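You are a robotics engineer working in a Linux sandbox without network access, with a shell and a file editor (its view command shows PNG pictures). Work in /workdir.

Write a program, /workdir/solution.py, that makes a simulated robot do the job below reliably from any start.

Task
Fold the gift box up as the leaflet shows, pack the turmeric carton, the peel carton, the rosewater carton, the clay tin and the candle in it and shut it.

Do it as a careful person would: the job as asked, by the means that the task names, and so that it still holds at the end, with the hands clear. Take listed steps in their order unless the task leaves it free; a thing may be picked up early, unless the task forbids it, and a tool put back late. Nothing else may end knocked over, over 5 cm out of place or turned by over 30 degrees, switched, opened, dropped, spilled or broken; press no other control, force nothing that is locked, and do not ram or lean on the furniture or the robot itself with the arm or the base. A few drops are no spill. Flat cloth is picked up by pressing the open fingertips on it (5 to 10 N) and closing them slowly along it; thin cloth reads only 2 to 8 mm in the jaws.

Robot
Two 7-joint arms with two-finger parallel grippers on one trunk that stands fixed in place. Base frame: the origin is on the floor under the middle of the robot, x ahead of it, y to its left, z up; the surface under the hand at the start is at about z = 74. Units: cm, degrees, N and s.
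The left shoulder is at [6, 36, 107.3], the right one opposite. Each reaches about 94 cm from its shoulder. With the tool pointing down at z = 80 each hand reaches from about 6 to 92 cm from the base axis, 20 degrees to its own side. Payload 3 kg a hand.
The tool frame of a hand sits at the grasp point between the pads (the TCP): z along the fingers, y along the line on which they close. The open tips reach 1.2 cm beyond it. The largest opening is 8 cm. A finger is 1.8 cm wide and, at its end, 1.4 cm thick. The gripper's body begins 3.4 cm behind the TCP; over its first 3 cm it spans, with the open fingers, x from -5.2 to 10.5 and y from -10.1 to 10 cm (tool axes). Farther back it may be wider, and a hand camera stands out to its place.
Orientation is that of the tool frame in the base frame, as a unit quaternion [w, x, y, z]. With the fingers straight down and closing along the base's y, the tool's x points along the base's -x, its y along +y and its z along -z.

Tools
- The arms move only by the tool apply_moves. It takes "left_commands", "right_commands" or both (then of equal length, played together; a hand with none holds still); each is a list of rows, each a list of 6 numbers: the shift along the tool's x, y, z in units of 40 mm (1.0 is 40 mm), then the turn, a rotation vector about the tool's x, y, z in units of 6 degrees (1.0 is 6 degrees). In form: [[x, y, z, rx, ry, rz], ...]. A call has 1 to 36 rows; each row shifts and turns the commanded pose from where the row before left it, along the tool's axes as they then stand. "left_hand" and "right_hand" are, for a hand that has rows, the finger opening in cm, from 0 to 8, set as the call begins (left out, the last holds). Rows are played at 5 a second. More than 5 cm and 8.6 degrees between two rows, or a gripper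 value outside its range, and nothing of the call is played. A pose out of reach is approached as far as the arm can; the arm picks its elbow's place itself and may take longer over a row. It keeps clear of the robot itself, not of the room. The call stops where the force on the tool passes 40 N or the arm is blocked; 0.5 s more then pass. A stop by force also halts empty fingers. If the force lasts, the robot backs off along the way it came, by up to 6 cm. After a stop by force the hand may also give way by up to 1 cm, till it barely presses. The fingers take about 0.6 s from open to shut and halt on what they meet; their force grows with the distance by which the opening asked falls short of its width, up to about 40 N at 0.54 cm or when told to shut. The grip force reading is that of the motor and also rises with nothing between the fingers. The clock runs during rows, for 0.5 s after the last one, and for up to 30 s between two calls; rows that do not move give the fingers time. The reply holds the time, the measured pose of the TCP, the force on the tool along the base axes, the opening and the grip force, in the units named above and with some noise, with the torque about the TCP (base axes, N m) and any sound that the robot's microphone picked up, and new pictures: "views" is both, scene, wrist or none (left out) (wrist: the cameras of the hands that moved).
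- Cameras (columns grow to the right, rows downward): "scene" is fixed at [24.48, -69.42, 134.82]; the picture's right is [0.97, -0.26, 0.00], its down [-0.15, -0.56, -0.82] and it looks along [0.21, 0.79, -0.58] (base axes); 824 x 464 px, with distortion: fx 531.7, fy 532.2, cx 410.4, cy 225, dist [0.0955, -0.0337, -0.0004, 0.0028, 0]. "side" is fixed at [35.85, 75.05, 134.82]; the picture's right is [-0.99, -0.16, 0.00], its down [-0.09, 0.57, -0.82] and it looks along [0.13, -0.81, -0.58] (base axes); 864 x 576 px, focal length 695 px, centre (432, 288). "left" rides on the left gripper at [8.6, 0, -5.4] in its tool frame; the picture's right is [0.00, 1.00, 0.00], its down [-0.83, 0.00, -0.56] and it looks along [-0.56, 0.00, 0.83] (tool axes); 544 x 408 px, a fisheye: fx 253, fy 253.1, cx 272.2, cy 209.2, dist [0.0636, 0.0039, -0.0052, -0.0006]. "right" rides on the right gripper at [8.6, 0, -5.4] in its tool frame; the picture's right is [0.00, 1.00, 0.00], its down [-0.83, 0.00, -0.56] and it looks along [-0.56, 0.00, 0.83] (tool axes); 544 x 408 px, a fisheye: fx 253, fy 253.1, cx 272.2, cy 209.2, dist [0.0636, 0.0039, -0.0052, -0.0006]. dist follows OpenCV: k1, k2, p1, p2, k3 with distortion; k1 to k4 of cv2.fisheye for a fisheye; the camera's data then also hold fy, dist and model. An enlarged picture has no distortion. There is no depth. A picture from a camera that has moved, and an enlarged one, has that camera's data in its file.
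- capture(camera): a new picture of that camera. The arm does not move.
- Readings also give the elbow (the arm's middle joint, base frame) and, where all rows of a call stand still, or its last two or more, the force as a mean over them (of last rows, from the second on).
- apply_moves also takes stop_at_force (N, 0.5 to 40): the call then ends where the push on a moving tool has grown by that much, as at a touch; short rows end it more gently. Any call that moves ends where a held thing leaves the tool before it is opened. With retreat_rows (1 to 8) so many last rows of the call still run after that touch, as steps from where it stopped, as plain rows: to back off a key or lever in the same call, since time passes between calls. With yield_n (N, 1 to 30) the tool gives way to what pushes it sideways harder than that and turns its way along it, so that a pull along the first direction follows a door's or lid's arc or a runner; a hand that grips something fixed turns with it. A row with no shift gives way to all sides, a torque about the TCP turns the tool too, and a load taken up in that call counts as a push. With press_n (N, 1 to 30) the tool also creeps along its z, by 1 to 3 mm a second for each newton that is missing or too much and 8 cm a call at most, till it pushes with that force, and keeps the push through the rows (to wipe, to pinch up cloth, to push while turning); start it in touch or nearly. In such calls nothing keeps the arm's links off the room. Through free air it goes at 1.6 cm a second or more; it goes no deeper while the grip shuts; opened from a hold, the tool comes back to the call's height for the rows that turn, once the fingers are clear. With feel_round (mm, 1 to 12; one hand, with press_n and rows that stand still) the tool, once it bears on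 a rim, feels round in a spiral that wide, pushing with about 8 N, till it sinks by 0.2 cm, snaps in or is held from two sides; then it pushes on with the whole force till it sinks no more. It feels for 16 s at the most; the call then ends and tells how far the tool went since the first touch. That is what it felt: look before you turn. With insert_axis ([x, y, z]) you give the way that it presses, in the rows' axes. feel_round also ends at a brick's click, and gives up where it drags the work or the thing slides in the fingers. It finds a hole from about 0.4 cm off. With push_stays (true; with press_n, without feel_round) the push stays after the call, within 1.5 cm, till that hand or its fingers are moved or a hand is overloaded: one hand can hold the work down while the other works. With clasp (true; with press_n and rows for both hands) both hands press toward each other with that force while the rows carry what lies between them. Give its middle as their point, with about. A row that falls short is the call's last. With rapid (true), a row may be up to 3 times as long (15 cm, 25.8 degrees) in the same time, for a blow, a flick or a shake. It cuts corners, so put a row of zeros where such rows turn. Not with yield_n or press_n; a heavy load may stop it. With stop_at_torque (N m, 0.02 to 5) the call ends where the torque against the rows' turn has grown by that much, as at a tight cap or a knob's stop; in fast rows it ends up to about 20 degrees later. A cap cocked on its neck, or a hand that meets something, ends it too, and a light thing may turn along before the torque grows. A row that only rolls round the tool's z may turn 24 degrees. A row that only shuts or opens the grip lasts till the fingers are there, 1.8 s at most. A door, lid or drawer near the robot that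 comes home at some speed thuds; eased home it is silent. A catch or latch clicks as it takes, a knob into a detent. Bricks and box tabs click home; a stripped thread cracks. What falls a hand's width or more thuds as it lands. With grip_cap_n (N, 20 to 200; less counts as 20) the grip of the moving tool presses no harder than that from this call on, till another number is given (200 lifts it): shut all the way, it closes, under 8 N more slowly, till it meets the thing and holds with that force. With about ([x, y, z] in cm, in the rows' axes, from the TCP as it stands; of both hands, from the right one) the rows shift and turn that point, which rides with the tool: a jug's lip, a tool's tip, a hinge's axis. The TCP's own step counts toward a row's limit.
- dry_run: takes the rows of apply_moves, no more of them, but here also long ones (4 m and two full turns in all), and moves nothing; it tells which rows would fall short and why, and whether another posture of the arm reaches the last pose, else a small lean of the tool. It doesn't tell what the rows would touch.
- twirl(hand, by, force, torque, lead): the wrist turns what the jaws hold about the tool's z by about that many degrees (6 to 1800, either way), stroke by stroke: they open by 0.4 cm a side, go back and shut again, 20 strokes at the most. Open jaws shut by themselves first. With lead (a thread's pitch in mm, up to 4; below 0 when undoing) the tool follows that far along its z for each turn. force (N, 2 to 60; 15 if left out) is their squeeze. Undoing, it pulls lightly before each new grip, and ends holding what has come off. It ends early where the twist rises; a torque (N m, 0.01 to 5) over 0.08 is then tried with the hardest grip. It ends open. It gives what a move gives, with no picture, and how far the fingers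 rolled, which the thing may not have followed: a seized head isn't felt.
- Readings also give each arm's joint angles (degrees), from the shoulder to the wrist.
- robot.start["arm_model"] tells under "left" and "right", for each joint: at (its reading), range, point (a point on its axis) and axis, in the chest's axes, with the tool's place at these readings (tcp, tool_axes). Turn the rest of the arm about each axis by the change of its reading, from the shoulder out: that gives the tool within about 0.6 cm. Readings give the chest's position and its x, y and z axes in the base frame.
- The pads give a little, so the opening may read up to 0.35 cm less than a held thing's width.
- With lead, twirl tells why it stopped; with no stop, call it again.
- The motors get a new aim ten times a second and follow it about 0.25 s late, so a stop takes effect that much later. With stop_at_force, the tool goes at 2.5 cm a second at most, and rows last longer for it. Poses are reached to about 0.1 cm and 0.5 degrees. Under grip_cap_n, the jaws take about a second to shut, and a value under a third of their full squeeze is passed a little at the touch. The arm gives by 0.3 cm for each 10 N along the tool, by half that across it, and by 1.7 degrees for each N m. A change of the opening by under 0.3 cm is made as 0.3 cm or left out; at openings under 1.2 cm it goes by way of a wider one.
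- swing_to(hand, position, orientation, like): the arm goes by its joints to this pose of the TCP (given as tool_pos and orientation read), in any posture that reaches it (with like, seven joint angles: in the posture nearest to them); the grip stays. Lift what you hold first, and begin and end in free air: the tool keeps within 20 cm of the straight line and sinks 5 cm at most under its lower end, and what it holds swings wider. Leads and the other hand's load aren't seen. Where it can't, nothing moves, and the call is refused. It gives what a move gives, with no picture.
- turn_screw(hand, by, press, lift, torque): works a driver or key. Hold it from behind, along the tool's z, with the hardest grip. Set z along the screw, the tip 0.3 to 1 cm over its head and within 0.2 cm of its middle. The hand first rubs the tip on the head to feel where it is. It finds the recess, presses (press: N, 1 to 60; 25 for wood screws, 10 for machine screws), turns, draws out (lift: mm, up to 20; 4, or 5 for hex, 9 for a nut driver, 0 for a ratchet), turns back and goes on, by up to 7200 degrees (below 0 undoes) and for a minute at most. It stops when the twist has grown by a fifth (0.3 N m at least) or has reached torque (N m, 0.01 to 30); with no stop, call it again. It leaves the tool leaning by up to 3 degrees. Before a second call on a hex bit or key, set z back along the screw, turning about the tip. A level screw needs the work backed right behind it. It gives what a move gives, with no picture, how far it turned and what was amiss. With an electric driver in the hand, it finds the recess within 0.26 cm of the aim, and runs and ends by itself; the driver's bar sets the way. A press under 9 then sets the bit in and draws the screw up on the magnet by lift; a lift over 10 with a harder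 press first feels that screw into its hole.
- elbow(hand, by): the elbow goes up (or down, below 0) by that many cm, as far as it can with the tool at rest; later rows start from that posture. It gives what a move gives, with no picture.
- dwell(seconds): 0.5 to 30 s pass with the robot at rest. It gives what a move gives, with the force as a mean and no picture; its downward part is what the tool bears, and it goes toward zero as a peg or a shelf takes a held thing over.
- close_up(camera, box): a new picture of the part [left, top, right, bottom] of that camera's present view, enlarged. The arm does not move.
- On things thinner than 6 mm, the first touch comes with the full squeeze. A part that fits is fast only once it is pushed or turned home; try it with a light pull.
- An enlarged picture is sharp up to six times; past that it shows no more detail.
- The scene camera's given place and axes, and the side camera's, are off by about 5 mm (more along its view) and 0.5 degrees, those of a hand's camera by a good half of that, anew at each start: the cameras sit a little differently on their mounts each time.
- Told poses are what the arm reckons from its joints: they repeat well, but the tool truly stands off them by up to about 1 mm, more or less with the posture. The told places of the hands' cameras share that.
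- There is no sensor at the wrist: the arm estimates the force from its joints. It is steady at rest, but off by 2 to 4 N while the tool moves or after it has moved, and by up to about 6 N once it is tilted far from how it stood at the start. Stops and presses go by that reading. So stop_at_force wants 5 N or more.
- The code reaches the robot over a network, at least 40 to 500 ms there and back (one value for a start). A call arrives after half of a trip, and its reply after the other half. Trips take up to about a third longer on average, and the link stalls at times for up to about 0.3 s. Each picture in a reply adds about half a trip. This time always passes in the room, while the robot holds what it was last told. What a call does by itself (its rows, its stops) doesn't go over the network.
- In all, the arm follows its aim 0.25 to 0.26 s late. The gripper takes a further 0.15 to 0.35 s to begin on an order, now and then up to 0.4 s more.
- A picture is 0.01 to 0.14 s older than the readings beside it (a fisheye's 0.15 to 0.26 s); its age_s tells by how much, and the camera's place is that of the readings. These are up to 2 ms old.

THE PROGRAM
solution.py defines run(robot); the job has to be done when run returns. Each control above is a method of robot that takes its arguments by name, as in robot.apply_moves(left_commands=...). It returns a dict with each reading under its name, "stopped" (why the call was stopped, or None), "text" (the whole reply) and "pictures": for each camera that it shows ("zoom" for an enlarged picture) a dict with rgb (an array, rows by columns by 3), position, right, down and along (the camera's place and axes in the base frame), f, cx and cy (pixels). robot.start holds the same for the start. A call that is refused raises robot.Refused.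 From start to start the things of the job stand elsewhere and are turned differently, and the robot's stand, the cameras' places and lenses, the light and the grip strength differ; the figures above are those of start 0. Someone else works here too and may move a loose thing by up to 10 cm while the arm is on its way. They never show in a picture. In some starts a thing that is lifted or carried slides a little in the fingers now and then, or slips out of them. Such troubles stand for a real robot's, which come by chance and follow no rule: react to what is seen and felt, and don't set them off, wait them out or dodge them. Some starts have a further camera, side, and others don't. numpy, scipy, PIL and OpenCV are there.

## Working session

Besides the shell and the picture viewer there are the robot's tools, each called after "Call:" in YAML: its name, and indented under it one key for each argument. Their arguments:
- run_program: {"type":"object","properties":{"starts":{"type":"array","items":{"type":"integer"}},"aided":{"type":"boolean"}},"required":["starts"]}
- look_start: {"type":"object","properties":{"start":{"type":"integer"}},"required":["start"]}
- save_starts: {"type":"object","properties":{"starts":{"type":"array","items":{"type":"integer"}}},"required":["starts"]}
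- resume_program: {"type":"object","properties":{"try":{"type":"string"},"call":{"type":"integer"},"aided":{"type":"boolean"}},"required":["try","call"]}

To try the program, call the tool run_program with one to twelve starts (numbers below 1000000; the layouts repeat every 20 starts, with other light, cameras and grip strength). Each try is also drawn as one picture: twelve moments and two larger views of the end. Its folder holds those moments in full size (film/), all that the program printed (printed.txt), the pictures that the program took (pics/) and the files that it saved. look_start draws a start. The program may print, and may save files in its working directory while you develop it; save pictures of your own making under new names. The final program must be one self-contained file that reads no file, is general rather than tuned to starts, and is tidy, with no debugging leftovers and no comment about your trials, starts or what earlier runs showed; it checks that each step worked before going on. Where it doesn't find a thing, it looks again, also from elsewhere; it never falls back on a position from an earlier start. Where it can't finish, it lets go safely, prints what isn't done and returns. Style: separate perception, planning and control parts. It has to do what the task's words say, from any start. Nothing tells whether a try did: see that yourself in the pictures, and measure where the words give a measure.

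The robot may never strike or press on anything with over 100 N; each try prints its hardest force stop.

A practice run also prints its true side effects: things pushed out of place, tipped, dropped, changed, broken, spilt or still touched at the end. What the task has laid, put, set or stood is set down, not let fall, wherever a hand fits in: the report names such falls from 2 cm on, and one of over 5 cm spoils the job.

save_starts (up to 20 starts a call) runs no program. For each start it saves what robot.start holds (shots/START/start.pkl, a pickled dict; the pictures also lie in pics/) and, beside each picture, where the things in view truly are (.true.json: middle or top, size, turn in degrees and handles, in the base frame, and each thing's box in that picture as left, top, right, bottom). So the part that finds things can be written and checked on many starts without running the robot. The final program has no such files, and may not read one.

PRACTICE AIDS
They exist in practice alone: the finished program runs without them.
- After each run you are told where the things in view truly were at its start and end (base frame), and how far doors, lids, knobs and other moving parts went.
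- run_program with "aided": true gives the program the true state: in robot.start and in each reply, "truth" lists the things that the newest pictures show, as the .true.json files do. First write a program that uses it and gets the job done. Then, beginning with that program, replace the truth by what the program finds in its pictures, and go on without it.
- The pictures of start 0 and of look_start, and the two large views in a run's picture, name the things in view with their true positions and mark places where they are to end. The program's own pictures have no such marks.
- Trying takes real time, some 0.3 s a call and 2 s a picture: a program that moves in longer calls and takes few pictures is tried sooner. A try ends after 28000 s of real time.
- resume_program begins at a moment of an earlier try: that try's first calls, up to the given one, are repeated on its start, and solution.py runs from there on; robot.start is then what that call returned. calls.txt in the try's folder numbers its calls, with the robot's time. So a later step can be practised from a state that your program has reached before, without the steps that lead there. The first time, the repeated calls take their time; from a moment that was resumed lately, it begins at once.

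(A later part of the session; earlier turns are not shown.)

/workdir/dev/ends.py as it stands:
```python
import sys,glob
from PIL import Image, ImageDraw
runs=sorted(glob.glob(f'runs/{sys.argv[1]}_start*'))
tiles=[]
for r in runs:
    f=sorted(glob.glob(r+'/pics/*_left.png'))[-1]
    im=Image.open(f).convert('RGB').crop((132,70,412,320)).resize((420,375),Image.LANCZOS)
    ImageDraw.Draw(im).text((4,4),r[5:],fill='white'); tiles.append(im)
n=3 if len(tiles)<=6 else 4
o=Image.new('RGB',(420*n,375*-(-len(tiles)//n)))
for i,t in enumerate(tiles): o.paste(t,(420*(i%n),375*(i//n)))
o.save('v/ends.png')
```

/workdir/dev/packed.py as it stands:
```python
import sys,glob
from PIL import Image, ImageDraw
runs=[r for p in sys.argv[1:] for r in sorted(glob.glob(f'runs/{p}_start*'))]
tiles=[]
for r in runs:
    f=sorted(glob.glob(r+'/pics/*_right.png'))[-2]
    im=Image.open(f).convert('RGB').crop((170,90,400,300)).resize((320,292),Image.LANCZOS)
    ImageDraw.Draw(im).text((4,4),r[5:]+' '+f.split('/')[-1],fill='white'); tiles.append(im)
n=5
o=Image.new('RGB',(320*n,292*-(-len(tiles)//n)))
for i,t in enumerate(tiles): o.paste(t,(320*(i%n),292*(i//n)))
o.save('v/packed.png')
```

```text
truly, at the start (base frame, cm): gift box middle [45.1, -0.8, 74.1], turned -96.0 degrees; turmeric carton middle [51.7, 15.2, 74.9], turned -16.0 degrees; gift box inside top [45.3, -0.8, 74.3], turned -96.0 degrees; peel carton middle [40.9, 24.1, 74.9], turned 159.0 degrees; rosewater carton middle [50.3, 22.2, 74.9], turned 11.0 degrees; clay tin middle [43.6, -24.2, 74.8], turned 99.0 degrees; candle middle [56.2, -21.9, 74.8], turned -135.0 degrees; gift box right lid wing middle [63.5, -12.2, 74.1], turned to 0.0 degrees (shut 90.0, open 0.0); gift box right back ear middle [53.8, -12.2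, 74.1], turned to 0.0 degrees (shut 90.0, open 0.0); gift box left back ear middle [55.9, 8.8, 74.1], turned to 0.0 degrees (shut 90.0, open 0.0); gift box left side middle [46.2, 9.8, 74.1], turned to -0.0 degrees (shut 90.0, open 0.0); gift box left lid wing middle [65.4, 6.8, 74.1], turned to 0.0 degrees (shut 90.0, open 0.0); gift box right side middle [44.1, -11.3, 74.1], turned to -0.0 degrees (shut 90.0, open 0.0); gift box lid middle [64.2, -2.7, 74.1], turned to 0.0 degrees (shut 90.0, open 0.0); dish lid middle [52.5, 53.5, 75.4], turned -90.0 degrees; gift box back wall middle [54.9, -1.7, 74.1], turned to -0.0 degrees (shut 90.0, open 0.0)
truly, at the end (base frame, cm): gift box middle [45.1, 2.0, 74.1], turned -108.0 degrees; turmeric carton middle [43.6, 5.8, 75.2], turned -18.0 degrees; gift box inside top [45.2, 1.9, 74.3], turned -108.0 degrees; peel carton middle [49.2, 3.9, 75.2], turned 162.0 degrees; rosewater carton middle [44.7, -1.0, 75.2], turned -109.0 degrees; clay tin middle [41.1, 0.3, 75.1], turned 27.0 degrees; candle middle [48.2, -2.0, 75.1], turned 150.0 degrees; gift box left lid wing middle [47.8, 9.0, 77.3], turned to 95.3 degrees (shut 90.0, open 0.0); gift box left side middle [47.6, 9.7, 76.6], turned to 89.8 degrees (shut 90.0, open 0.0); gift box left front ear middle [40.0, 9.1, 76.6], turned to 89.6 degrees (shut 90.0, open 0.0); gift box right lid wing middle [43.1, -5.4, 77.3], turned to 93.7 degrees (shut 90.0, open 0.0); gift box right back ear middle [50.1, -5.5, 76.6], turned to 89.4 degrees (shut 90.0, open 0.0); gift box right side middle [42.5, -5.8, 76.6], turned to 89.2 degrees (shut 90.0, open 0.0); gift box wall top middle [38.3, 4.2, 79.0], turned to 87.3 degrees (shut 90.0, open 0.0); gift box lid middle [45.8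, 1.7, 79.1], turned to 91.1 degrees (shut 90.0, open 0.0); gift box left back ear middle [53.5, 4.9, 76.6], turned to 89.4 degrees (shut 90.0, open 0.0)
truly, parts that move: gift box right lid wing turns from 90 (shut) to 0 (open) degrees: 0 at the start, 0 to 160 on the way, 93.7 at the end; gift box right back ear turns from 90 (shut) to 0 (open) degrees: 0 at the start, -49.9 to 147.9 on the way, 89.4 at the end; gift box left back ear turns from 90 (shut) to 0 (open) degrees: 0 at the start, -46.1 to 147.6 on the way, 89.4 at the end; gift box left side turns from 90 (shut) to 0 (open) degrees: -0 at the start, -0 to 151.1 on the way, 89.8 at the end; gift box left lid wing turns from 90 (shut) to 0 (open) degrees: 0 at the start, 0 to 162.4 on the way, 95.3 at the end; gift box right side turns from 90 (shut) to 0 (open) degrees: -0 at the start, -0 to 152.1 on the way, 89.2 at the end; gift box lid turns from 90 (shut) to 0 (open) degrees: 0 at the start, -0.6 to 91.1 on the way, 91.1 at the end; gift box back wall turns from 90 (shut) to 0 (open) degrees: -0 at the start, -0.4 to 38 on the way, 33.1 at the end
The box is folded, packed and shut.

start 4407: the program ran to its end; ended at 963 s after 393 calls; force stops 0; side effects: none; picture: runs/089_start4407/film.png
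truly, at the start (base frame, cm): gift box middle [43.2, -10.7, 74.1], turned -95.0 degrees; turmeric carton middle [45.3, 9.9, 74.9], turned 49.0 degrees; gift box inside top [43.4, -10.8, 74.3], turned -95.0 degrees; peel carton middle [42.9, 22.0, 74.9], turned 134.0 degrees; rosewater carton middle [31.1, 10.3, 74.9], turned -106.0 degrees; clay tin middle [50.4, -39.5, 74.8], turned 16.0 degrees; candle middle [39.8, -39.1, 74.8], turned -106.0 degrees; gift box right side middle [42.4, -21.3, 74.1], turned to -0.0 degrees (shut 90.0, open 0.0); gift box right back ear middle [52.1, -22.1, 74.1], turned to 0.0 degrees (shut 90.0, open 0.0); gift box right front ear middle [32.4, -20.4, 74.1], turned to -0.0 degrees (shut 90.0, open 0.0); gift box left back ear middle [53.8, -1.0, 74.1], turned to 0.0 degrees (shut 90.0, open 0.0); gift box left lid wing middle [63.4, -2.9, 74.1], turned to 0.0 degrees (shut 90.0, open 0.0); gift box left side middle [44.1, -0.2, 74.1], turned to -0.0 degrees (shut 90.0, open 0.0); gift box right lid wing middle [61.8, -21.8, 74.1], turned to 0.0 degrees (shut 90.0, open 0.0); gift box front wall middle [33.4, -9.9, 74.1], turned to -0.0 degrees (shut 90.0, open 0.0); gift box back wall middle [53.0, -11.6, 74.1], turned to -0.0 degrees (shut 90.0, open 0.0)
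truly, at the end (base frame, cm): gift box middle [45.0, 2.0, 74.1], turned -108.0 degrees; turmeric carton middle [43.4, 5.7, 75.2], turned 162.0 degrees; gift box inside top [45.1, 2.0, 74.3], turned -108.0 degrees; peel carton middle [49.2, 3.8, 75.2], turned 162.0 degrees; rosewater carton middle [44.7, -1.0, 75.2], turned -108.0 degrees; clay tin middle [41.0, 0.2, 75.1], turned -52.0 degrees; candle middle [48.3, -2.1, 75.1], turned -167.0 degrees; gift box left lid wing middle [47.7, 9.2, 77.3], turned to 93.3 degrees (shut 90.0, open 0.0); gift box left side middle [47.5, 9.8, 76.6], turned to 90.1 degrees (shut 90.0, open 0.0); loofah pad middle [42.5, 40.5, 74.5], turned -90.0 degrees; gift box left front ear middle [39.8, 9.2, 76.5], turned to 89.6 degrees (shut 90.0, open 0.0); gift box right lid wing middle [43.0, -5.3, 77.3], turned to 93.5 degrees (shut 90.0, open 0.0); gift box right back ear middle [50.0, -5.4, 76.6], turned to 89.4 degrees (shut 90.0, open 0.0); dish lid middle [52.5, 43.5, 75.4], turned -90.0 degrees; gift box right side middle [42.5, -5.7, 76.6], turned to 89.2 degrees (shut 90.0, open 0.0); gift box wall top middle [38.2, 4.2, 79.0], turned to 88.2 degrees (shut 90.0, open 0.0)
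truly, parts that move: gift box right side turns from 90 (shut) to 0 (open) degrees: -0 at the start, -0 to 149.9 on the way, 89.2 at the end; gift box right back ear turns from 90 (shut) to 0 (open) degrees: 0 at the start, -41.3 to 148.2 on the way, 89.4 at the end; gift box right front ear turns from 90 (shut) to 0 (open) degrees: -0 at the start, -41.3 to 150.2 on the way, 89.6 at the end; gift box left back ear turns from 90 (shut) to 0 (open) degrees: 0 at the start, -49.2 to 145.3 on the way, 89.4 at the end; gift box left lid wing turns from 90 (shut) to 0 (open) degrees: 0 at the start, 0 to 159.5 on the way, 93.3 at the end; gift box left side turns from 90 (shut) to 0 (open) degrees: -0 at the start, -0 to 151.9 on the way, 90.1 at the end; gift box right lid wing turns from 90 (shut) to 0 (open) degrees: 0 at the start, 0 to 160.3 on the way, 93.5 at the end; gift box front wall turns from 90 (shut) to 0 (open) degrees: -0 at the start, -0 to 90.5 on the way, 89.4 at the end
The box is folded, packed and shut.

start 4511: the program ran to its end; ended at 1008 s after 407 calls; force stops 0; side effects: none; picture: runs/089_start4511/film.png
truly, at the start (base frame, cm): gift box middle [46.8, 5.5, 74.1], turned -84.0 degrees; turmeric carton middle [50.7, 40.5, 74.9], turned 95.0 degrees; gift box inside top [47.0, 5.5, 74.3], turned -84.0 degrees; peel carton middle [49.1, 24.5, 74.9], turned 35.0 degrees; rosewater carton middle [63.1, 26.4, 74.9], turned 26.0 degrees; clay tin middle [28.8, -12.1, 74.8], turned 10.0 degrees; candle middle [51.6, -18.2, 74.8], turned -148.0 degrees; gift box right side middle [47.8, -5.0, 74.1], turned to -0.0 degrees (shut 90.0, open 0.0); gift box right back ear middle [57.6, -4.0, 74.1], turned to 0.0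 degrees (shut 90.0, open 0.0); gift box right front ear middle [37.9, -6.0, 74.1], turned to -0.0 degrees (shut 90.0, open 0.0); gift box back wall middle [56.6, 6.5, 74.1], turned to -0.0 degrees (shut 90.0, open 0.0); gift box front wall middle [37.0, 4.5, 74.1], turned to -0.0 degrees (shut 90.0, open 0.0); gift box wall top middle [34.3, 4.3, 74.1], turned to -0.0 degrees (shut 90.0, open 0.0); gift box right lid wing middle [67.1, -2.0, 74.1], turned to 0.0 degrees (shut 90.0, open 0.0); gift box inner wall middle [31.6, 4.0, 74.1], turned to 0.0 degrees (shut 90.0, open 0.0); gift box left back ear middle [55.5, 17.0, 74.1], turned to 0.0 degrees (shut 90.0, open 0.0)
truly, at the end (base frame, cm): gift box middle [44.8, 2.0, 74.1], turned -108.0 degrees; gift box inside top [45.0, 2.0, 74.3], turned -108.0 degrees; peel carton middle [48.9, 3.9, 75.2], turned -18.0 degrees; rosewater carton middle [44.5, -0.9, 75.2], turned -108.0 degrees; clay tin middle [40.9, 0.2, 75.1], turned -61.0 degrees; candle middle [47.7, -1.9, 75.1], turned 178.0 degrees; gift box left lid wing middle [47.5, 9.1, 77.2], turned to 94.7 degrees (shut 90.0, open 0.0); gift box left side middle [47.3, 9.8, 76.6], turned to 89.7 degrees (shut 90.0, open 0.0); gift box left front ear middle [39.6, 9.2, 76.6], turned to 89.6 degrees (shut 90.0, open 0.0); gift box right lid wing middle [42.9, -5.3, 77.2], turned to 94.5 degrees (shut 90.0, open 0.0); gift box right back ear middle [49.9, -5.3, 76.6], turned to 89.4 degrees (shut 90.0, open 0.0); gift box right side middle [42.3, -5.8, 76.6], turned to 89.5 degrees (shut 90.0, open 0.0); gift box wall top middle [38.0, 4.2, 79.0], turned to 87.9 degrees (shut 90.0, open 0.0); gift box left back ear middle [53.2, 5.1, 76.6], turned to 89.4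 degrees (shut 90.0, open 0.0); gift box lid middle [45.5, 1.8, 79.1], turned to 91.8 degrees (shut 90.0, open 0.0); gift box lid flap middle [38.8, 3.9, 77.2], turned to 87.7 degrees (shut 90.0, open 0.0)
truly, parts that move: gift box right side turns from 90 (shut) to 0 (open) degrees: -0 at the start, -0 to 150.9 on the way, 89.5 at the end; gift box right back ear turns from 90 (shut) to 0 (open) degrees: 0 at the start, -45.3 to 148.5 on the way, 89.4 at the end; gift box right front ear turns from 90 (shut) to 0 (open) degrees: -0 at the start, -45.3 to 150.4 on the way, 89.6 at the end; gift box back wall turns from 90 (shut) to 0 (open) degrees: -0 at the start, -0.2 to 38.3 on the way, 33.7 at the end; gift box front wall turns from 90 (shut) to 0 (open) degrees: -0 at the start, -0.1 to 90.5 on the way, 89.4 at the end; gift box wall top turns from 90 (shut) to 0 (open) degrees: -0 at the start, -0 to 97.5 on the way, 87.9 at the end; gift box right lid wing turns from 90 (shut) to 0 (open) degrees: 0 at the start, 0 to 161.5 on the way, 94.5 at the end; gift box inner wall turns from 90 (shut) to 0 (open) degrees: 0 at the start, 0 to 109 on the way, 91.3 at the end
The box is folded, packed and shut.

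start 4612: the program ran to its end; ended at 1082 s after 411 calls; force stops 0; side effects: none; picture: runs/089_start4612/film.png
truly, at the start (base frame, cm): gift box middle [42.3, -9.1, 74.1], turned -90.0 degrees; turmeric carton middle [31.9, 24.2, 74.9], turned 34.0 degrees; gift box inside top [42.4, -9.1, 74.3], turned -90.0 degrees; peel carton middle [34.4, 9.8, 74.9], turned -48.0 degrees; rosewater carton middle [51.7, 16.7, 74.9], turned -21.0 degrees; clay tin middle [46.4, -30.3, 74.8], turned 81.0 degrees; candle middle [32.7, -38.6, 74.8], turned 27.0 degrees; gift box right back ear middle [52.0, -19.7, 74.1], turned to 0.0 degrees (shut 90.0, open 0.0); gift box right side middle [42.2, -19.7, 74.1], turned to -0.0 degrees (shut 90.0, open 0.0); gift box left back ear middle [52.1, 1.4, 74.1], turned to 0.0 degrees (shut 90.0, open 0.0); gift box right lid wing middle [61.7, -18.7, 74.1], turned to 0.0 degrees (shut 90.0, open 0.0); gift box back wall middle [52.1, -9.1, 74.1], turned to -0.0 degrees (shut 90.0, open 0.0); gift box left side middle [42.3, 1.5, 74.1], turned to -0.0 degrees (shut 90.0, open 0.0); gift box right front ear middle [32.2, -19.6, 74.1], turned to -0.0 degrees (shut 90.0, open 0.0); gift box left lid wing middle [61.7, 0.3, 74.1], turned to 0.0 degrees (shut 90.0, open 0.0); gift box lid middle [61.4, -9.2, 74.1], turned to 0.0 degrees (shut 90.0, open 0.0)
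truly, at the end (base frame, cm): gift box middle [44.9, 2.1, 74.1], turned -108.0 degrees; turmeric carton middle [43.4, 5.9, 75.2], turned -18.0 degrees; gift box inside top [45.0, 2.0, 74.3], turned -108.0 degrees; peel carton middle [49.1, 3.9, 75.2], turned -18.0 degrees; rosewater carton middle [44.4, -1.1, 75.2], turned -108.0 degrees; clay tin middle [40.8, 0.4, 75.1], turned 12.0 degrees; candle middle [48.0, -1.9, 75.1], turned -33.0 degrees; gift box left lid wing middle [47.6, 9.2, 77.3], turned to 93.3 degrees (shut 90.0, open 0.0); gift box left side middle [47.4, 9.9, 76.6], turned to 89.3 degrees (shut 90.0, open 0.0); gift box left front ear middle [39.7, 9.3, 76.6], turned to 89.6 degrees (shut 90.0, open 0.0); gift box right lid wing middle [42.9, -5.2, 77.3], turned to 94.6 degrees (shut 90.0, open 0.0); gift box right back ear middle [49.9, -5.3, 76.6], turned to 89.4 degrees (shut 90.0, open 0.0); gift box right side middle [42.3, -5.7, 76.6], turned to 89.2 degrees (shut 90.0, open 0.0); gift box wall top middle [38.1, 4.3, 79.0], turned to 87.6 degrees (shut 90.0, open 0.0); gift box lid middle [45.6, 1.9, 79.2], turned to 91.1 degrees (shut 90.0, open 0.0); gift box left back ear middle [53.3, 5.1, 76.6], turned to 89.4 degrees (shut 90.0, open 0.0)
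truly, parts that move: gift box right back ear turns from 90 (shut) to 0 (open) degrees: 0 at the start, -44.7 to 148 on the way, 89.4 at the end; gift box right side turns from 90 (shut) to 0 (open) degrees: -0 at the start, -0 to 150.7 on the way, 89.2 at the end; gift box left back ear turns from 90 (shut) to 0 (open) degrees: 0 at the start, -37 to 147.6 on the way, 89.4 at the end; gift box right lid wing turns from 90 (shut) to 0 (open) degrees: 0 at the start, 0 to 161.5 on the way, 94.6 at the end; gift box back wall turns from 90 (shut) to 0 (open) degrees: -0 at the start, -0 to 38.3 on the way, 33.8 at the end; gift box left side turns from 90 (shut) to 0 (open) degrees: -0 at the start, -0 to 148.8 on the way, 89.3 at the end; gift box right front ear turns from 90 (shut) to 0 (open) degrees: -0 at the start, -44.8 to 148.6 on the way, 89.6 at the end; gift box left lid wing turns from 90 (shut) to 0 (open) degrees: 0 at the start, 0 to 159.5 on the way, 93.3 at the end
The box is folded, packed and shut.

start 4714: the program ran to its end; ended at 905 s after 377 calls; force stops 0; side effects: none; picture: runs/089_start4714/film.png
truly, at the start (base frame, cm): gift box middle [39.2, -3.4, 74.1], turned -104.0 degrees; turmeric carton middle [64.6, 14.8, 74.9], turned -68.0 degrees; gift box inside top [39.4, -3.5, 74.3], turned -104.0 degrees; peel carton middle [44.2, 17.5, 74.9], turned -133.0 degrees; rosewater carton middle [40.0, 26.2, 74.9], turned -131.0 degrees; clay tin middle [29.9, -23.5, 74.8], turned -136.0 degrees; candle middle [44.6, -27.7, 74.8], turned -119.0 degrees; gift box right back ear middle [46.1, -16.0, 74.1], turned to 0.0 degrees (shut 90.0, open 0.0); gift box right lid wing middle [55.7, -17.4, 74.1], turned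 to 0.0 degrees (shut 90.0, open 0.0); gift box right side middle [36.6, -13.7, 74.1], turned to -0.0 degrees (shut 90.0, open 0.0); gift box left side middle [41.8, 6.8, 74.1], turned to -0.0 degrees (shut 90.0, open 0.0); gift box left back ear middle [51.3, 4.4, 74.1], turned to 0.0 degrees (shut 90.0, open 0.0); gift box back wall middle [48.7, -5.8, 74.1], turned to -0.0 degrees (shut 90.0, open 0.0); gift box lid middle [57.8, -8.1, 74.1], turned to 0.0 degrees (shut 90.0, open 0.0); loofah pad middle [42.5, 50.5, 74.5], turned -90.0 degrees; dish lid middle [52.5, 53.5, 75.4], turned -90.0 degrees
truly, at the end (base frame, cm): gift box middle [45.2, 2.1, 74.1], turned -108.0 degrees; turmeric carton middle [43.7, 5.6, 75.2], turned -18.0 degrees; gift box inside top [45.4, 2.0, 74.3], turned -108.0 degrees; peel carton middle [49.6, 3.9, 75.2], turned -18.0 degrees; rosewater carton middle [44.7, -1.2, 75.2], turned -108.0 degrees; clay tin middle [41.2, 0.2, 75.1], turned 160.0 degrees; candle middle [48.5, -2.0, 75.1], turned 176.0 degrees; gift box left lid wing middle [47.9, 9.2, 77.3], turned to 92.7 degrees (shut 90.0, open 0.0); gift box left side middle [47.7, 9.9, 76.6], turned to 89.1 degrees (shut 90.0, open 0.0); gift box left front ear middle [40.1, 9.2, 76.6], turned to 89.6 degrees (shut 90.0, open 0.0); gift box right lid wing middle [43.2, -5.3, 77.3], turned to 93.2 degrees (shut 90.0, open 0.0); gift box right back ear middle [50.3, -5.3, 76.6], turned to 89.4 degrees (shut 90.0, open 0.0); gift box right side middle [42.7, -5.7, 76.6], turned to 89.7 degrees (shut 90.0, open 0.0); gift box wall top middle [38.4, 4.2, 79.0], turned to 88.0 degrees (shut 90.0, open 0.0); gift box lid middle [45.9, 1.8, 79.2], turned to 91.1 degrees (shut 90.0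, open 0.0); gift box left back ear middle [53.6, 5.1, 76.6], turned to 89.4 degrees (shut 90.0, open 0.0)
truly, parts that move: gift box right back ear turns from 90 (shut) to 0 (open) degrees: 0 at the start, -48.3 to 148.2 on the way, 89.4 at the end; gift box right lid wing turns from 90 (shut) to 0 (open) degrees: 0 at the start, 0 to 159.4 on the way, 93.2 at the end; gift box right side turns from 90 (shut) to 0 (open) degrees: -0 at the start, -0 to 151.7 on the way, 89.7 at the end; gift box left side turns from 90 (shut) to 0 (open) degrees: -0 at the start, -0 to 150.4 on the way, 89.1 at the end; gift box left back ear turns from 90 (shut) to 0 (open) degrees: 0 at the start, -43.5 to 147.3 on the way, 89.4 at the end; gift box back wall turns from 90 (shut) to 0 (open) degrees: -0 at the start, -0.2 to 38.1 on the way, 33.4 at the end; gift box lid turns from 90 (shut) to 0 (open) degrees: 0 at the start, -1.2 to 91.1 on the way, 91.1 at the end; gift box left front ear turns from 90 (shut) to 0 (open) degrees: -0 at the start, -43.6 to 148.7 on the way, 89.6 at the end
The box is folded, packed and shut.

start 4816: the program ran to its end; ended at 1046 s after 404 calls; force stops 0; side effects: none; picture: runs/089_start4816/film.png
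truly, at the start (base frame, cm): gift box middle [41.1, 9.4, 74.1], turned -102.0 degrees; turmeric carton middle [49.4, 37.4, 74.9], turned 19.0 degrees; gift box inside top [41.2, 9.4, 74.3], turned -102.0 degrees; peel carton middle [65.0, 25.4, 74.9], turned 26.0 degrees; rosewater carton middle [33.4, 36.3, 74.9], turned 172.0 degrees; clay tin middle [42.1, -9.8, 74.8], turned -178.0 degrees; candle middle [63.1, -18.9, 74.8], turned -71.0 degrees; gift box right back ear middle [48.5, -2.9, 74.1], turned to 0.0 degrees (shut 90.0, open 0.0); gift box left side middle [43.2, 19.7, 74.1], turned to -0.0 degrees (shut 90.0, open 0.0); gift box right lid wing middle [58.2, -3.8, 74.1], turned to 0.0 degrees (shut 90.0, open 0.0); gift box right side middle [39.0, -1.0, 74.1], turned to -0.0 degrees (shut 90.0, open 0.0); gift box left front ear middle [33.4, 21.7, 74.1], turned to -0.0 degrees (shut 90.0, open 0.0); gift box back wall middle [50.7, 7.4, 74.1], turned to -0.0 degrees (shut 90.0, open 0.0); gift box left back ear middle [52.8, 17.8, 74.1], turned to 0.0 degrees (shut 90.0, open 0.0); gift box lid middle [59.8, 5.5, 74.1], turned to 0.0 degrees (shut 90.0, open 0.0); loofah pad middle [42.5, 60.5, 74.5], turned -90.0 degrees
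truly, at the end (base frame, cm): gift box middle [45.0, 2.3, 74.1], turned -108.0 degrees; turmeric carton middle [43.3, 6.0, 75.2], turned -18.0 degrees; gift box inside top [45.2, 2.2, 74.3], turned -108.0 degrees; peel carton middle [49.0, 4.2, 75.2], turned -18.0 degrees; rosewater carton middle [44.5, -0.7, 75.2], turned 72.0 degrees; clay tin middle [41.4, 0.3, 75.1], turned 117.0 degrees; gift box left lid wing middle [47.7, 9.4, 77.4], turned to 93.9 degrees (shut 90.0, open 0.0); gift box left side middle [47.5, 10.0, 76.6], turned to 90.7 degrees (shut 90.0, open 0.0); gift box left front ear middle [39.9, 9.4, 76.5], turned to 89.6 degrees (shut 90.0, open 0.0); gift box right lid wing middle [43.1, -5.0, 77.4], turned to 93.4 degrees (shut 90.0, open 0.0); gift box wall top middle [38.3, 4.5, 79.0], turned to 87.9 degrees (shut 90.0, open 0.0); gift box right back ear middle [50.1, -5.1, 76.6], turned to 89.4 degrees (shut 90.0, open 0.0); gift box lid middle [45.7, 2.1, 79.2], turned to 91.0 degrees (shut 90.0, open 0.0); gift box right side middle [42.5, -5.5, 76.6], turned to 89.2 degrees (shut 90.0, open 0.0); gift box left back ear middle [53.5, 5.3, 76.5], turned to 89.4 degrees (shut 90.0, open 0.0); gift box lid flap middle [39.1, 4.2, 77.4], turned to 88.3 degrees (shut 90.0, open 0.0)
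truly, parts that move: gift box right back ear turns from 90 (shut) to 0 (open) degrees: 0 at the start, -39.9 to 149.2 on the way, 89.4 at the end; gift box left side turns from 90 (shut) to 0 (open) degrees: -0 at the start, -0 to 152.3 on the way, 90.7 at the end; gift box right lid wing turns from 90 (shut) to 0 (open) degrees: 0 at the start, 0 to 160.2 on the way, 93.4 at the end; gift box right side turns from 90 (shut) to 0 (open) degrees: -0 at the start, -0 to 149.5 on the way, 89.2 at the end; gift box left front ear turns from 90 (shut) to 0 (open) degrees: -0 at the start, -50.7 to 148.8 on the way, 89.6 at the end; gift box back wall turns from 90 (shut) to 0 (open) degrees: -0 at the start, -0.2 to 38.3 on the way, 32.9 at the end; gift box left back ear turns from 90 (shut) to 0 (open) degrees: 0 at the start, -50.6 to 148.3 on the way, 89.4 at the end; gift box lid turns from 90 (shut) to 0 (open) degrees: 0 at the start, -0.6 to 91 on the way, 91 at the end
The box is folded, packed and shut.

start 4919: the program ran to its end; ended at 1059 s after 451 calls; force stops 0; side effects: none; picture: runs/089_start4919/film.png
truly, at the start (base frame, cm): gift box middle [38.5, -4.2, 74.1], turned -73.0 degrees; turmeric carton middle [57.7, 22.1, 74.9], turned -98.0 degrees; gift box inside top [38.7, -4.2, 74.3], turned -73.0 degrees; peel carton middle [41.5, 16.8, 74.9], turned -24.0 degrees; rosewater carton middle [28.4, 13.1, 74.9], turned 50.0 degrees; clay tin middle [44.5, -23.9, 74.8], turned -59.0 degrees; candle middle [68.1, -19.4, 74.8], turned 71.0 degrees; gift box left lid wing middle [54.2, 10.6, 74.1], turned to 0.0 degrees (shut 90.0, open 0.0); gift box left back ear middle [44.7, 8.7, 74.1], turned to 0.0 degrees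 (shut 90.0, open 0.0); gift box lid middle [56.7, 1.5, 74.1], turned to 0.0 degrees (shut 90.0, open 0.0); gift box right back ear middle [51.0, -11.4, 74.1], turned to 0.0 degrees (shut 90.0, open 0.0); gift box lid flap middle [65.2, 4.1, 74.1], turned to 0.0 degrees (shut 90.0, open 0.0); gift box right side middle [41.6, -14.3, 74.1], turned to -0.0 degrees (shut 90.0, open 0.0); gift box back wall middle [47.9, -1.3, 74.1], turned to -0.0 degrees (shut 90.0, open 0.0); gift box right lid wing middle [59.9, -7.5, 74.1], turned to 0.0 degrees (shut 90.0, open 0.0); gift box left side middle [35.3, 5.8, 74.1], turned to 0.0 degrees (shut 90.0, open 0.0)
truly, at the end (base frame, cm): gift box middle [45.1, 2.0, 74.1], turned -108.0 degrees; turmeric carton middle [43.5, 5.7, 75.2], turned -18.0 degrees; gift box inside top [45.3, 2.0, 74.3], turned -108.0 degrees; peel carton middle [49.3, 3.8, 75.2], turned -18.0 degrees; rosewater carton middle [44.7, -1.0, 75.2], turned 72.0 degrees; clay tin middle [41.1, 0.4, 75.1], turned 159.0 degrees; candle middle [48.3, -2.1, 75.1], turned 8.0 degrees; gift box left lid wing middle [47.9, 9.1, 77.3], turned to 94.0 degrees (shut 90.0, open 0.0); gift box left side middle [47.7, 9.8, 76.6], turned to 89.7 degrees (shut 90.0, open 0.0); gift box left front ear middle [40.0, 9.2, 76.6], turned to 89.6 degrees (shut 90.0, open 0.0); loofah pad middle [42.5, 40.5, 74.5], turned -90.0 degrees; gift box right lid wing middle [43.1, -5.3, 77.3], turned to 93.7 degrees (shut 90.0, open 0.0); dish lid middle [52.5, 43.5, 75.4], turned -90.0 degrees; gift box right back ear middle [50.2, -5.4, 76.6], turned to 89.4 degrees (shut 90.0, open 0.0); gift box right side middle [42.6, -5.7, 76.6], turned to 89.3 degrees (shut 90.0, open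 0.0); gift box wall top middle [38.4, 4.3, 79.0], turned to 89.1 degrees (shut 90.0, open 0.0)
truly, parts that move: gift box left lid wing turns from 90 (shut) to 0 (open) degrees: 0 at the start, 0 to 160.8 on the way, 94 at the end; gift box left back ear turns from 90 (shut) to 0 (open) degrees: 0 at the start, -51.6 to 148.2 on the way, 89.4 at the end; gift box lid turns from 90 (shut) to 0 (open) degrees: 0 at the start, -0.1 to 91 on the way, 91 at the end; gift box right back ear turns from 90 (shut) to 0 (open) degrees: 0 at the start, -42.1 to 147.6 on the way, 89.4 at the end; gift box lid flap turns from 90 (shut) to 0 (open) degrees: 0 at the start, 0 to 103.9 on the way, 88.3 at the end; gift box right side turns from 90 (shut) to 0 (open) degrees: -0 at the start, -0 to 150.1 on the way, 89.3 at the end; gift box back wall turns from 90 (shut) to 0 (open) degrees: -0 at the start, -0.2 to 37.1 on the way, 31.6 at the end; gift box right lid wing turns from 90 (shut) to 0 (open) degrees: 0 at the start, 0 to 160.4 on the way, 93.7 at the end
The box is folded, packed and shut.

start 5013: the program ran to its end; ended at 961 s after 380 calls; force stops 1, the hardest at 40 N; side effects: none; picture: runs/089_start5013/film.png
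truly, at the start (base frame, cm): gift box middle [40.2, -2.3, 74.1], turned -78.0 degrees; turmeric carton middle [36.4, 18.2, 74.9], turned 41.0 degrees; gift box inside top [40.3, -2.3, 74.3], turned -78.0 degrees; peel carton middle [70.5, 25.2, 74.9], turned 136.0 degrees; rosewater carton middle [48.9, 23.9, 74.9], turned -5.0 degrees; clay tin middle [46.0, -22.2, 74.8], turned 2.0 degrees; candle middle [59.6, -26.4, 74.8], turned -73.0 degrees; gift box right back ear middle [51.9, -10.5, 74.1], turned to 0.0 degrees (shut 90.0, open 0.0); gift box left lid wing middle [57.1, 11.1, 74.1], turned to 0.0 degrees (shut 90.0, open 0.0); gift box right lid wing middle [61.2, -7.5, 74.1], turned to 0.0 degrees (shut 90.0, open 0.0); gift box right side middle [42.4, -12.6, 74.1], turned to -0.0 degrees (shut 90.0, open 0.0); gift box left back ear middle [47.5, 10.1, 74.1], turned to 0.0 degrees (shut 90.0, open 0.0); dish lid middle [52.5, 53.5, 75.4], turned -90.0 degrees; loofah pad middle [42.5, 50.5, 74.5], turned -90.0 degrees; gift box back wall middle [49.8, -0.2, 74.1], turned to -0.0 degrees (shut 90.0, open 0.0); gift box lid middle [58.8, 1.7, 74.1], turned to 0.0 degrees (shut 90.0, open 0.0)
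truly, at the end (base frame, cm): gift box middle [45.0, 2.0, 74.1], turned -108.0 degrees; turmeric carton middle [43.4, 5.6, 75.2], turned 162.0 degrees; gift box inside top [45.2, 1.9, 74.3], turned -108.0 degrees; peel carton middle [49.3, 3.9, 75.2], turned 162.0 degrees; rosewater carton middle [44.7, -1.2, 75.2], turned -108.0 degrees; clay tin middle [41.0, 0.3, 75.1], turned -68.0 degrees; candle middle [48.4, -2.2, 75.1], turned -144.0 degrees; gift box left lid wing middle [47.7, 9.0, 77.4], turned to 95.6 degrees (shut 90.0, open 0.0); gift box left side middle [47.5, 9.7, 76.6], turned to 90.4 degrees (shut 90.0, open 0.0); gift box left front ear middle [39.9, 9.1, 76.5], turned to 89.6 degrees (shut 90.0, open 0.0); gift box right lid wing middle [43.1, -5.4, 77.4], turned to 93.1 degrees (shut 90.0, open 0.0); gift box right back ear middle [50.1, -5.4, 76.6], turned to 89.4 degrees (shut 90.0, open 0.0); gift box right side middle [42.5, -5.8, 76.6], turned to 89.2 degrees (shut 90.0, open 0.0); gift box wall top middle [38.3, 4.2, 79.0], turned to 88.3 degrees (shut 90.0, open 0.0); gift box lid middle [45.7, 1.8, 79.2], turned to 90.7 degrees (shut 90.0, open 0.0); gift box left back ear middle [53.5, 5.0, 76.5], turned to 89.4 degrees (shut 90.0, open 0.0)
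truly, parts that move: gift box right back ear turns from 90 (shut) to 0 (open) degrees: 0 at the start, -40.5 to 148.4 on the way, 89.4 at the end; gift box left lid wing turns from 90 (shut) to 0 (open) degrees: 0 at the start, 0 to 163.2 on the way, 95.6 at the end; gift box right lid wing turns from 90 (shut) to 0 (open) degrees: 0 at the start, 0 to 159.4 on the way, 93.1 at the end; gift box right side turns from 90 (shut) to 0 (open) degrees: -0 at the start, -0 to 149.7 on the way, 89.2 at the end; gift box left back ear turns from 90 (shut) to 0 (open) degrees: 0 at the start, -45.1 to 146.9 on the way, 89.4 at the end; gift box back wall turns from 90 (shut) to 0 (open) degrees: -0 at the start, -0.2 to 38.8 on the way, 33.8 at the end; gift box lid turns from 90 (shut) to 0 (open) degrees: 0 at the start, -0.8 to 90.7 on the way, 90.7 at the end; gift box right front ear turns from 90 (shut) to 0 (open) degrees: -0 at the start, -40.6 to 150 on the way, 89.6 at the end
The box is folded, packed and shut.

start 5108: the program ran to its end; ended at 1112 s after 491 calls; force stops 0; side effects: none; picture: runs/089_start5108/film.png
truly, at the start (base frame, cm): gift box middle [55.3, -5.8, 74.1], turned 78.0 degrees; turmeric carton middle [29.4, 23.0, 74.9], turned -116.0 degrees; gift box inside top [55.1, -5.7, 74.3], turned 78.0 degrees; peel carton middle [43.1, 24.5, 74.9], turned -35.0 degrees; rosewater carton middle [51.8, 15.8, 74.9], turned -41.0 degrees; clay tin middle [48.2, -28.9, 74.8], turned -133.0 degrees; candle middle [38.8, -20.8, 74.8], turned -159.0 degrees; gift box right back ear middle [47.9, 6.6, 74.1], turned to 0.0 degrees (shut 90.0, open 0.0); gift box right side middle [57.4, 4.6, 74.1], turned to -0.0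 degrees (shut 90.0, open 0.0); gift box left front ear middle [62.9, -18.1, 74.1], turned to -0.0 degrees (shut 90.0, open 0.0); gift box right lid wing middle [38.2, 7.5, 74.1], turned to 0.0 degrees (shut 90.0, open 0.0); gift box left side middle [53.1, -16.1, 74.1], turned to -0.0 degrees (shut 90.0, open 0.0); gift box right front ear middle [67.2, 2.5, 74.1], turned to -0.0 degrees (shut 90.0, open 0.0); loofah pad middle [42.5, 50.5, 74.5], turned -90.0 degrees; dish lid middle [52.5, 53.5, 75.4], turned -90.0 degrees; gift box left back ear middle [43.5, -14.1, 74.1], turned to 0.0 degrees (shut 90.0, open 0.0)
truly, at the end (base frame, cm): gift box middle [45.2, 2.0, 74.1], turned -108.0 degrees; turmeric carton middle [43.6, 5.7, 75.2], turned -18.0 degrees; gift box inside top [45.4, 1.9, 74.3], turned -108.0 degrees; peel carton middle [49.3, 3.8, 75.2], turned -18.0 degrees; rosewater carton middle [44.8, -1.1, 75.2], turned -108.0 degrees; clay tin middle [41.2, 0.4, 75.1], turned 165.0 degrees; candle middle [48.4, -2.1, 75.1], turned 138.0 degrees; gift box left lid wing middle [47.9, 9.1, 77.4], turned to 93.8 degrees (shut 90.0, open 0.0); gift box left side middle [47.7, 9.7, 76.6], turned to 89.4 degrees (shut 90.0, open 0.0); gift box left front ear middle [40.1, 9.1, 76.6], turned to 89.6 degrees (shut 90.0, open 0.0); gift box right lid wing middle [43.2, -5.3, 77.4], turned to 95.3 degrees (shut 90.0, open 0.0); gift box right back ear middle [50.3, -5.4, 76.6], turned to 89.4 degrees (shut 90.0, open 0.0); gift box right side middle [42.7, -5.8, 76.6], turned to 89.8 degrees (shut 90.0, open 0.0); gift box wall top middle [38.4, 4.1, 79.0], turned to 87.9 degrees (shut 90.0, open 0.0); gift box lid middle [45.9, 1.7, 79.2], turned to 90.6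 degrees (shut 90.0, open 0.0); gift box left back ear middle [53.6, 5.0, 76.6], turned to 89.4 degrees (shut 90.0, open 0.0)
truly, parts that move: gift box right back ear turns from 90 (shut) to 0 (open) degrees: 0 at the start, -51.2 to 147.4 on the way, 89.4 at the end; gift box right side turns from 90 (shut) to 0 (open) degrees: -0 at the start, -0 to 152.5 on the way, 89.8 at the end; gift box left front ear turns from 90 (shut) to 0 (open) degrees: -0 at the start, -45.4 to 148.9 on the way, 89.6 at the end; gift box right lid wing turns from 90 (shut) to 0 (open) degrees: 0 at the start, 0 to 162.9 on the way, 95.3 at the end; gift box left side turns from 90 (shut) to 0 (open) degrees: -0 at the start, -0 to 150.9 on the way, 89.4 at the end; gift box right front ear turns from 90 (shut) to 0 (open) degrees: -0 at the start, -51.3 to 147.5 on the way, 89.6 at the end; gift box left back ear turns from 90 (shut) to 0 (open) degrees: 0 at the start, -45.4 to 148.6 on the way, 89.4 at the end; gift box left lid wing turns from 90 (shut) to 0 (open) degrees: 0 at the start, 0 to 160.5 on the way, 93.8 at the end
The box is folded, packed and shut.
```

```bash
cd /workdir && python3 dev/ends.py 089 && python3 dev/packed.py 089 && diff solution.py runs/089_start5108/solution.py && echo "solution.py is the tested file"; python3 - <<'E'
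import glob
for r in sorted(glob.glob('/workdir/runs/089_start*')):
    c=[l.split() for l in open(r+'/calls.txt')]
    c=[(int(c[i][0]),c[i][3][:1],float(c[i][1])-float(c[i-1][1])) for i in range(1,len(c))]
    d=[i for i,x in enumerate(c) if x[1]=='d']
    print(r[-9:],'dwells',len(d),'calls before first fold',c[d[0]][0],'after last wing',c[-1][0]-c[d[-1]][0], 'captures after', sum(x[1]=='c' for x in c[d[-1]:]))
E
```

```text
solution.py is the tested file
start4010 dwells 8 calls before first fold 55 after last wing 156 captures after 44
start4117 dwells 8 calls before first fold 69 after last wing 121 captures after 27
start4200 dwells 8 calls before first fold 42 after last wing 148 captures after 37
start4303 dwells 8 calls before first fold 71 after last wing 106 captures after 25
start4407 dwells 8 calls before first fold 82 after last wing 108 captures after 25
start4511 dwells 8 calls before first fold 80 after last wing 120 captures after 28
start4612 dwells 8 calls before first fold 79 after last wing 131 captures after 29
start4714 dwells 8 calls before first fold 56 after last wing 119 captures after 27
start4816 dwells 8 calls before first fold 79 after last wing 118 captures after 27
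start4919 dwells 8 calls before first fold 81 after last wing 171 captures after 52
start5013 dwells 8 calls before first fold 57 after last wing 123 captures after 33
start5108 dwells 8 calls before first fold 164 after last wing 120 captures after 27
```

View /workdir/v/packed.png

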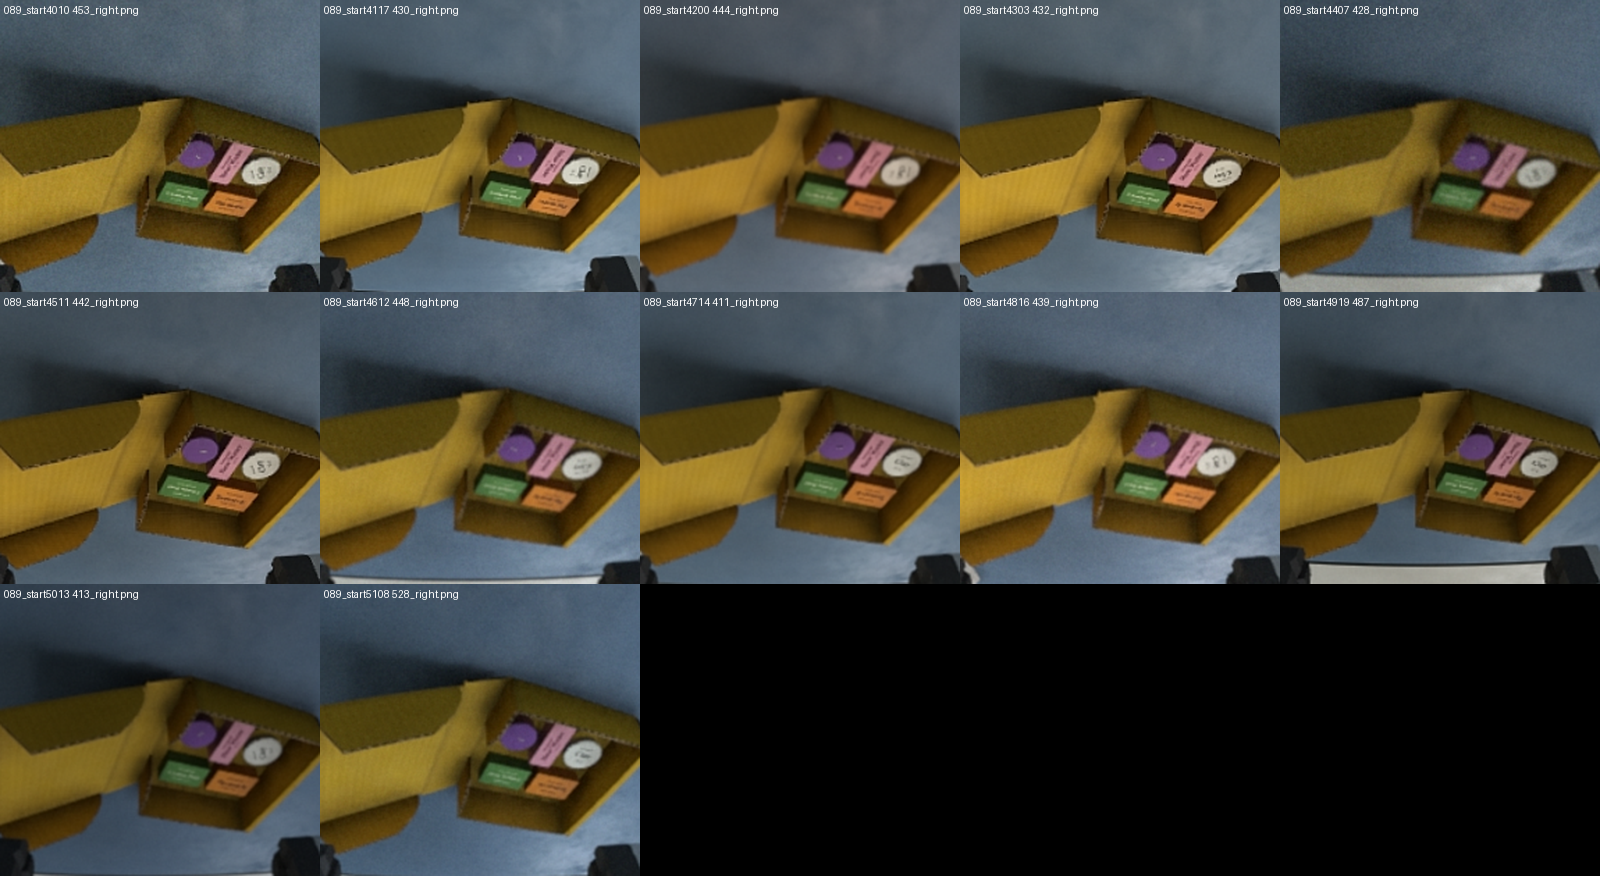

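View /workdir/v/ends.png

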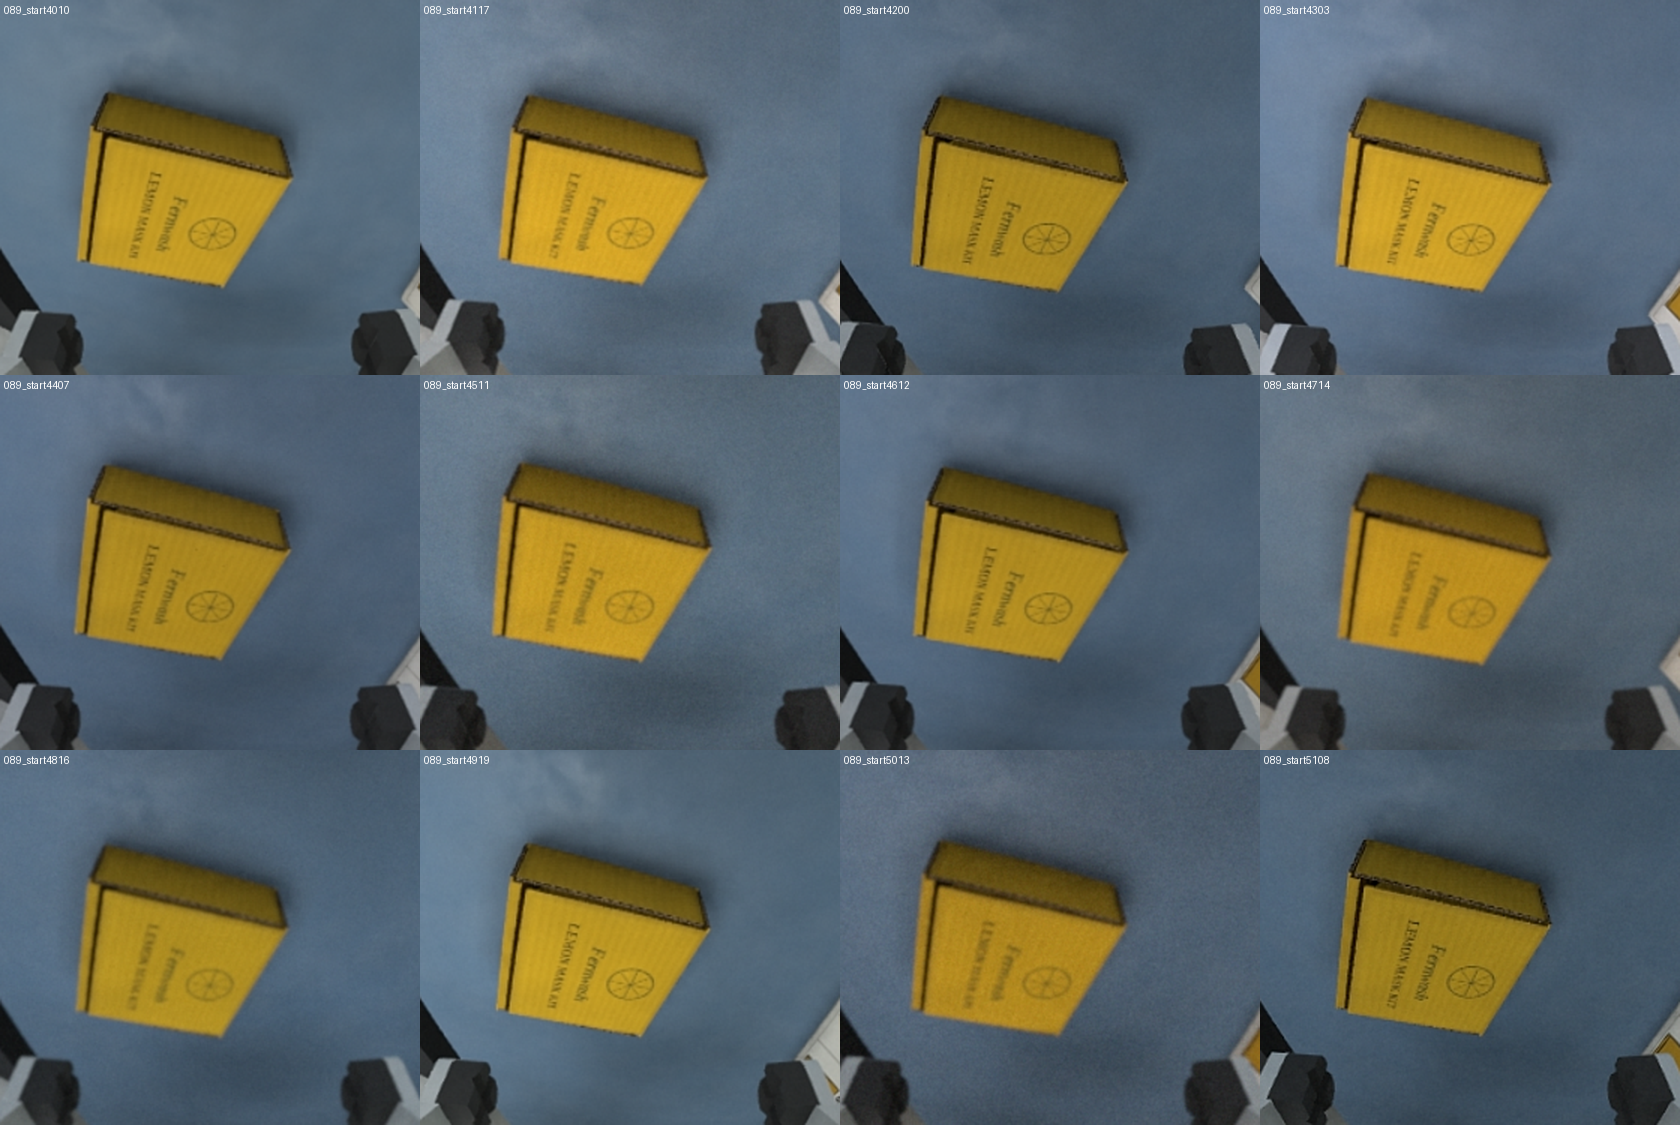

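```bash
cd /workdir && cmp solution.py dev/solution_089.py && echo same && wc -l solution.py && python3 -m py_compile solution.py && echo compiles; ls; ls -d */*4919* */*/*4919* 2>/dev/null
```

```text
same
1950 solution.py
compiles
__pycache__
build.sh
dev
dv.sh
lg
log.sh
mk.sh
mont.py
pics
rect0.py
runs
shots
solution.py
src
src_056
src_058
src_061
src_068
src_073
src_076
src_077
src_078
src_083
src_089
start0
v
runs/089_start4919
```

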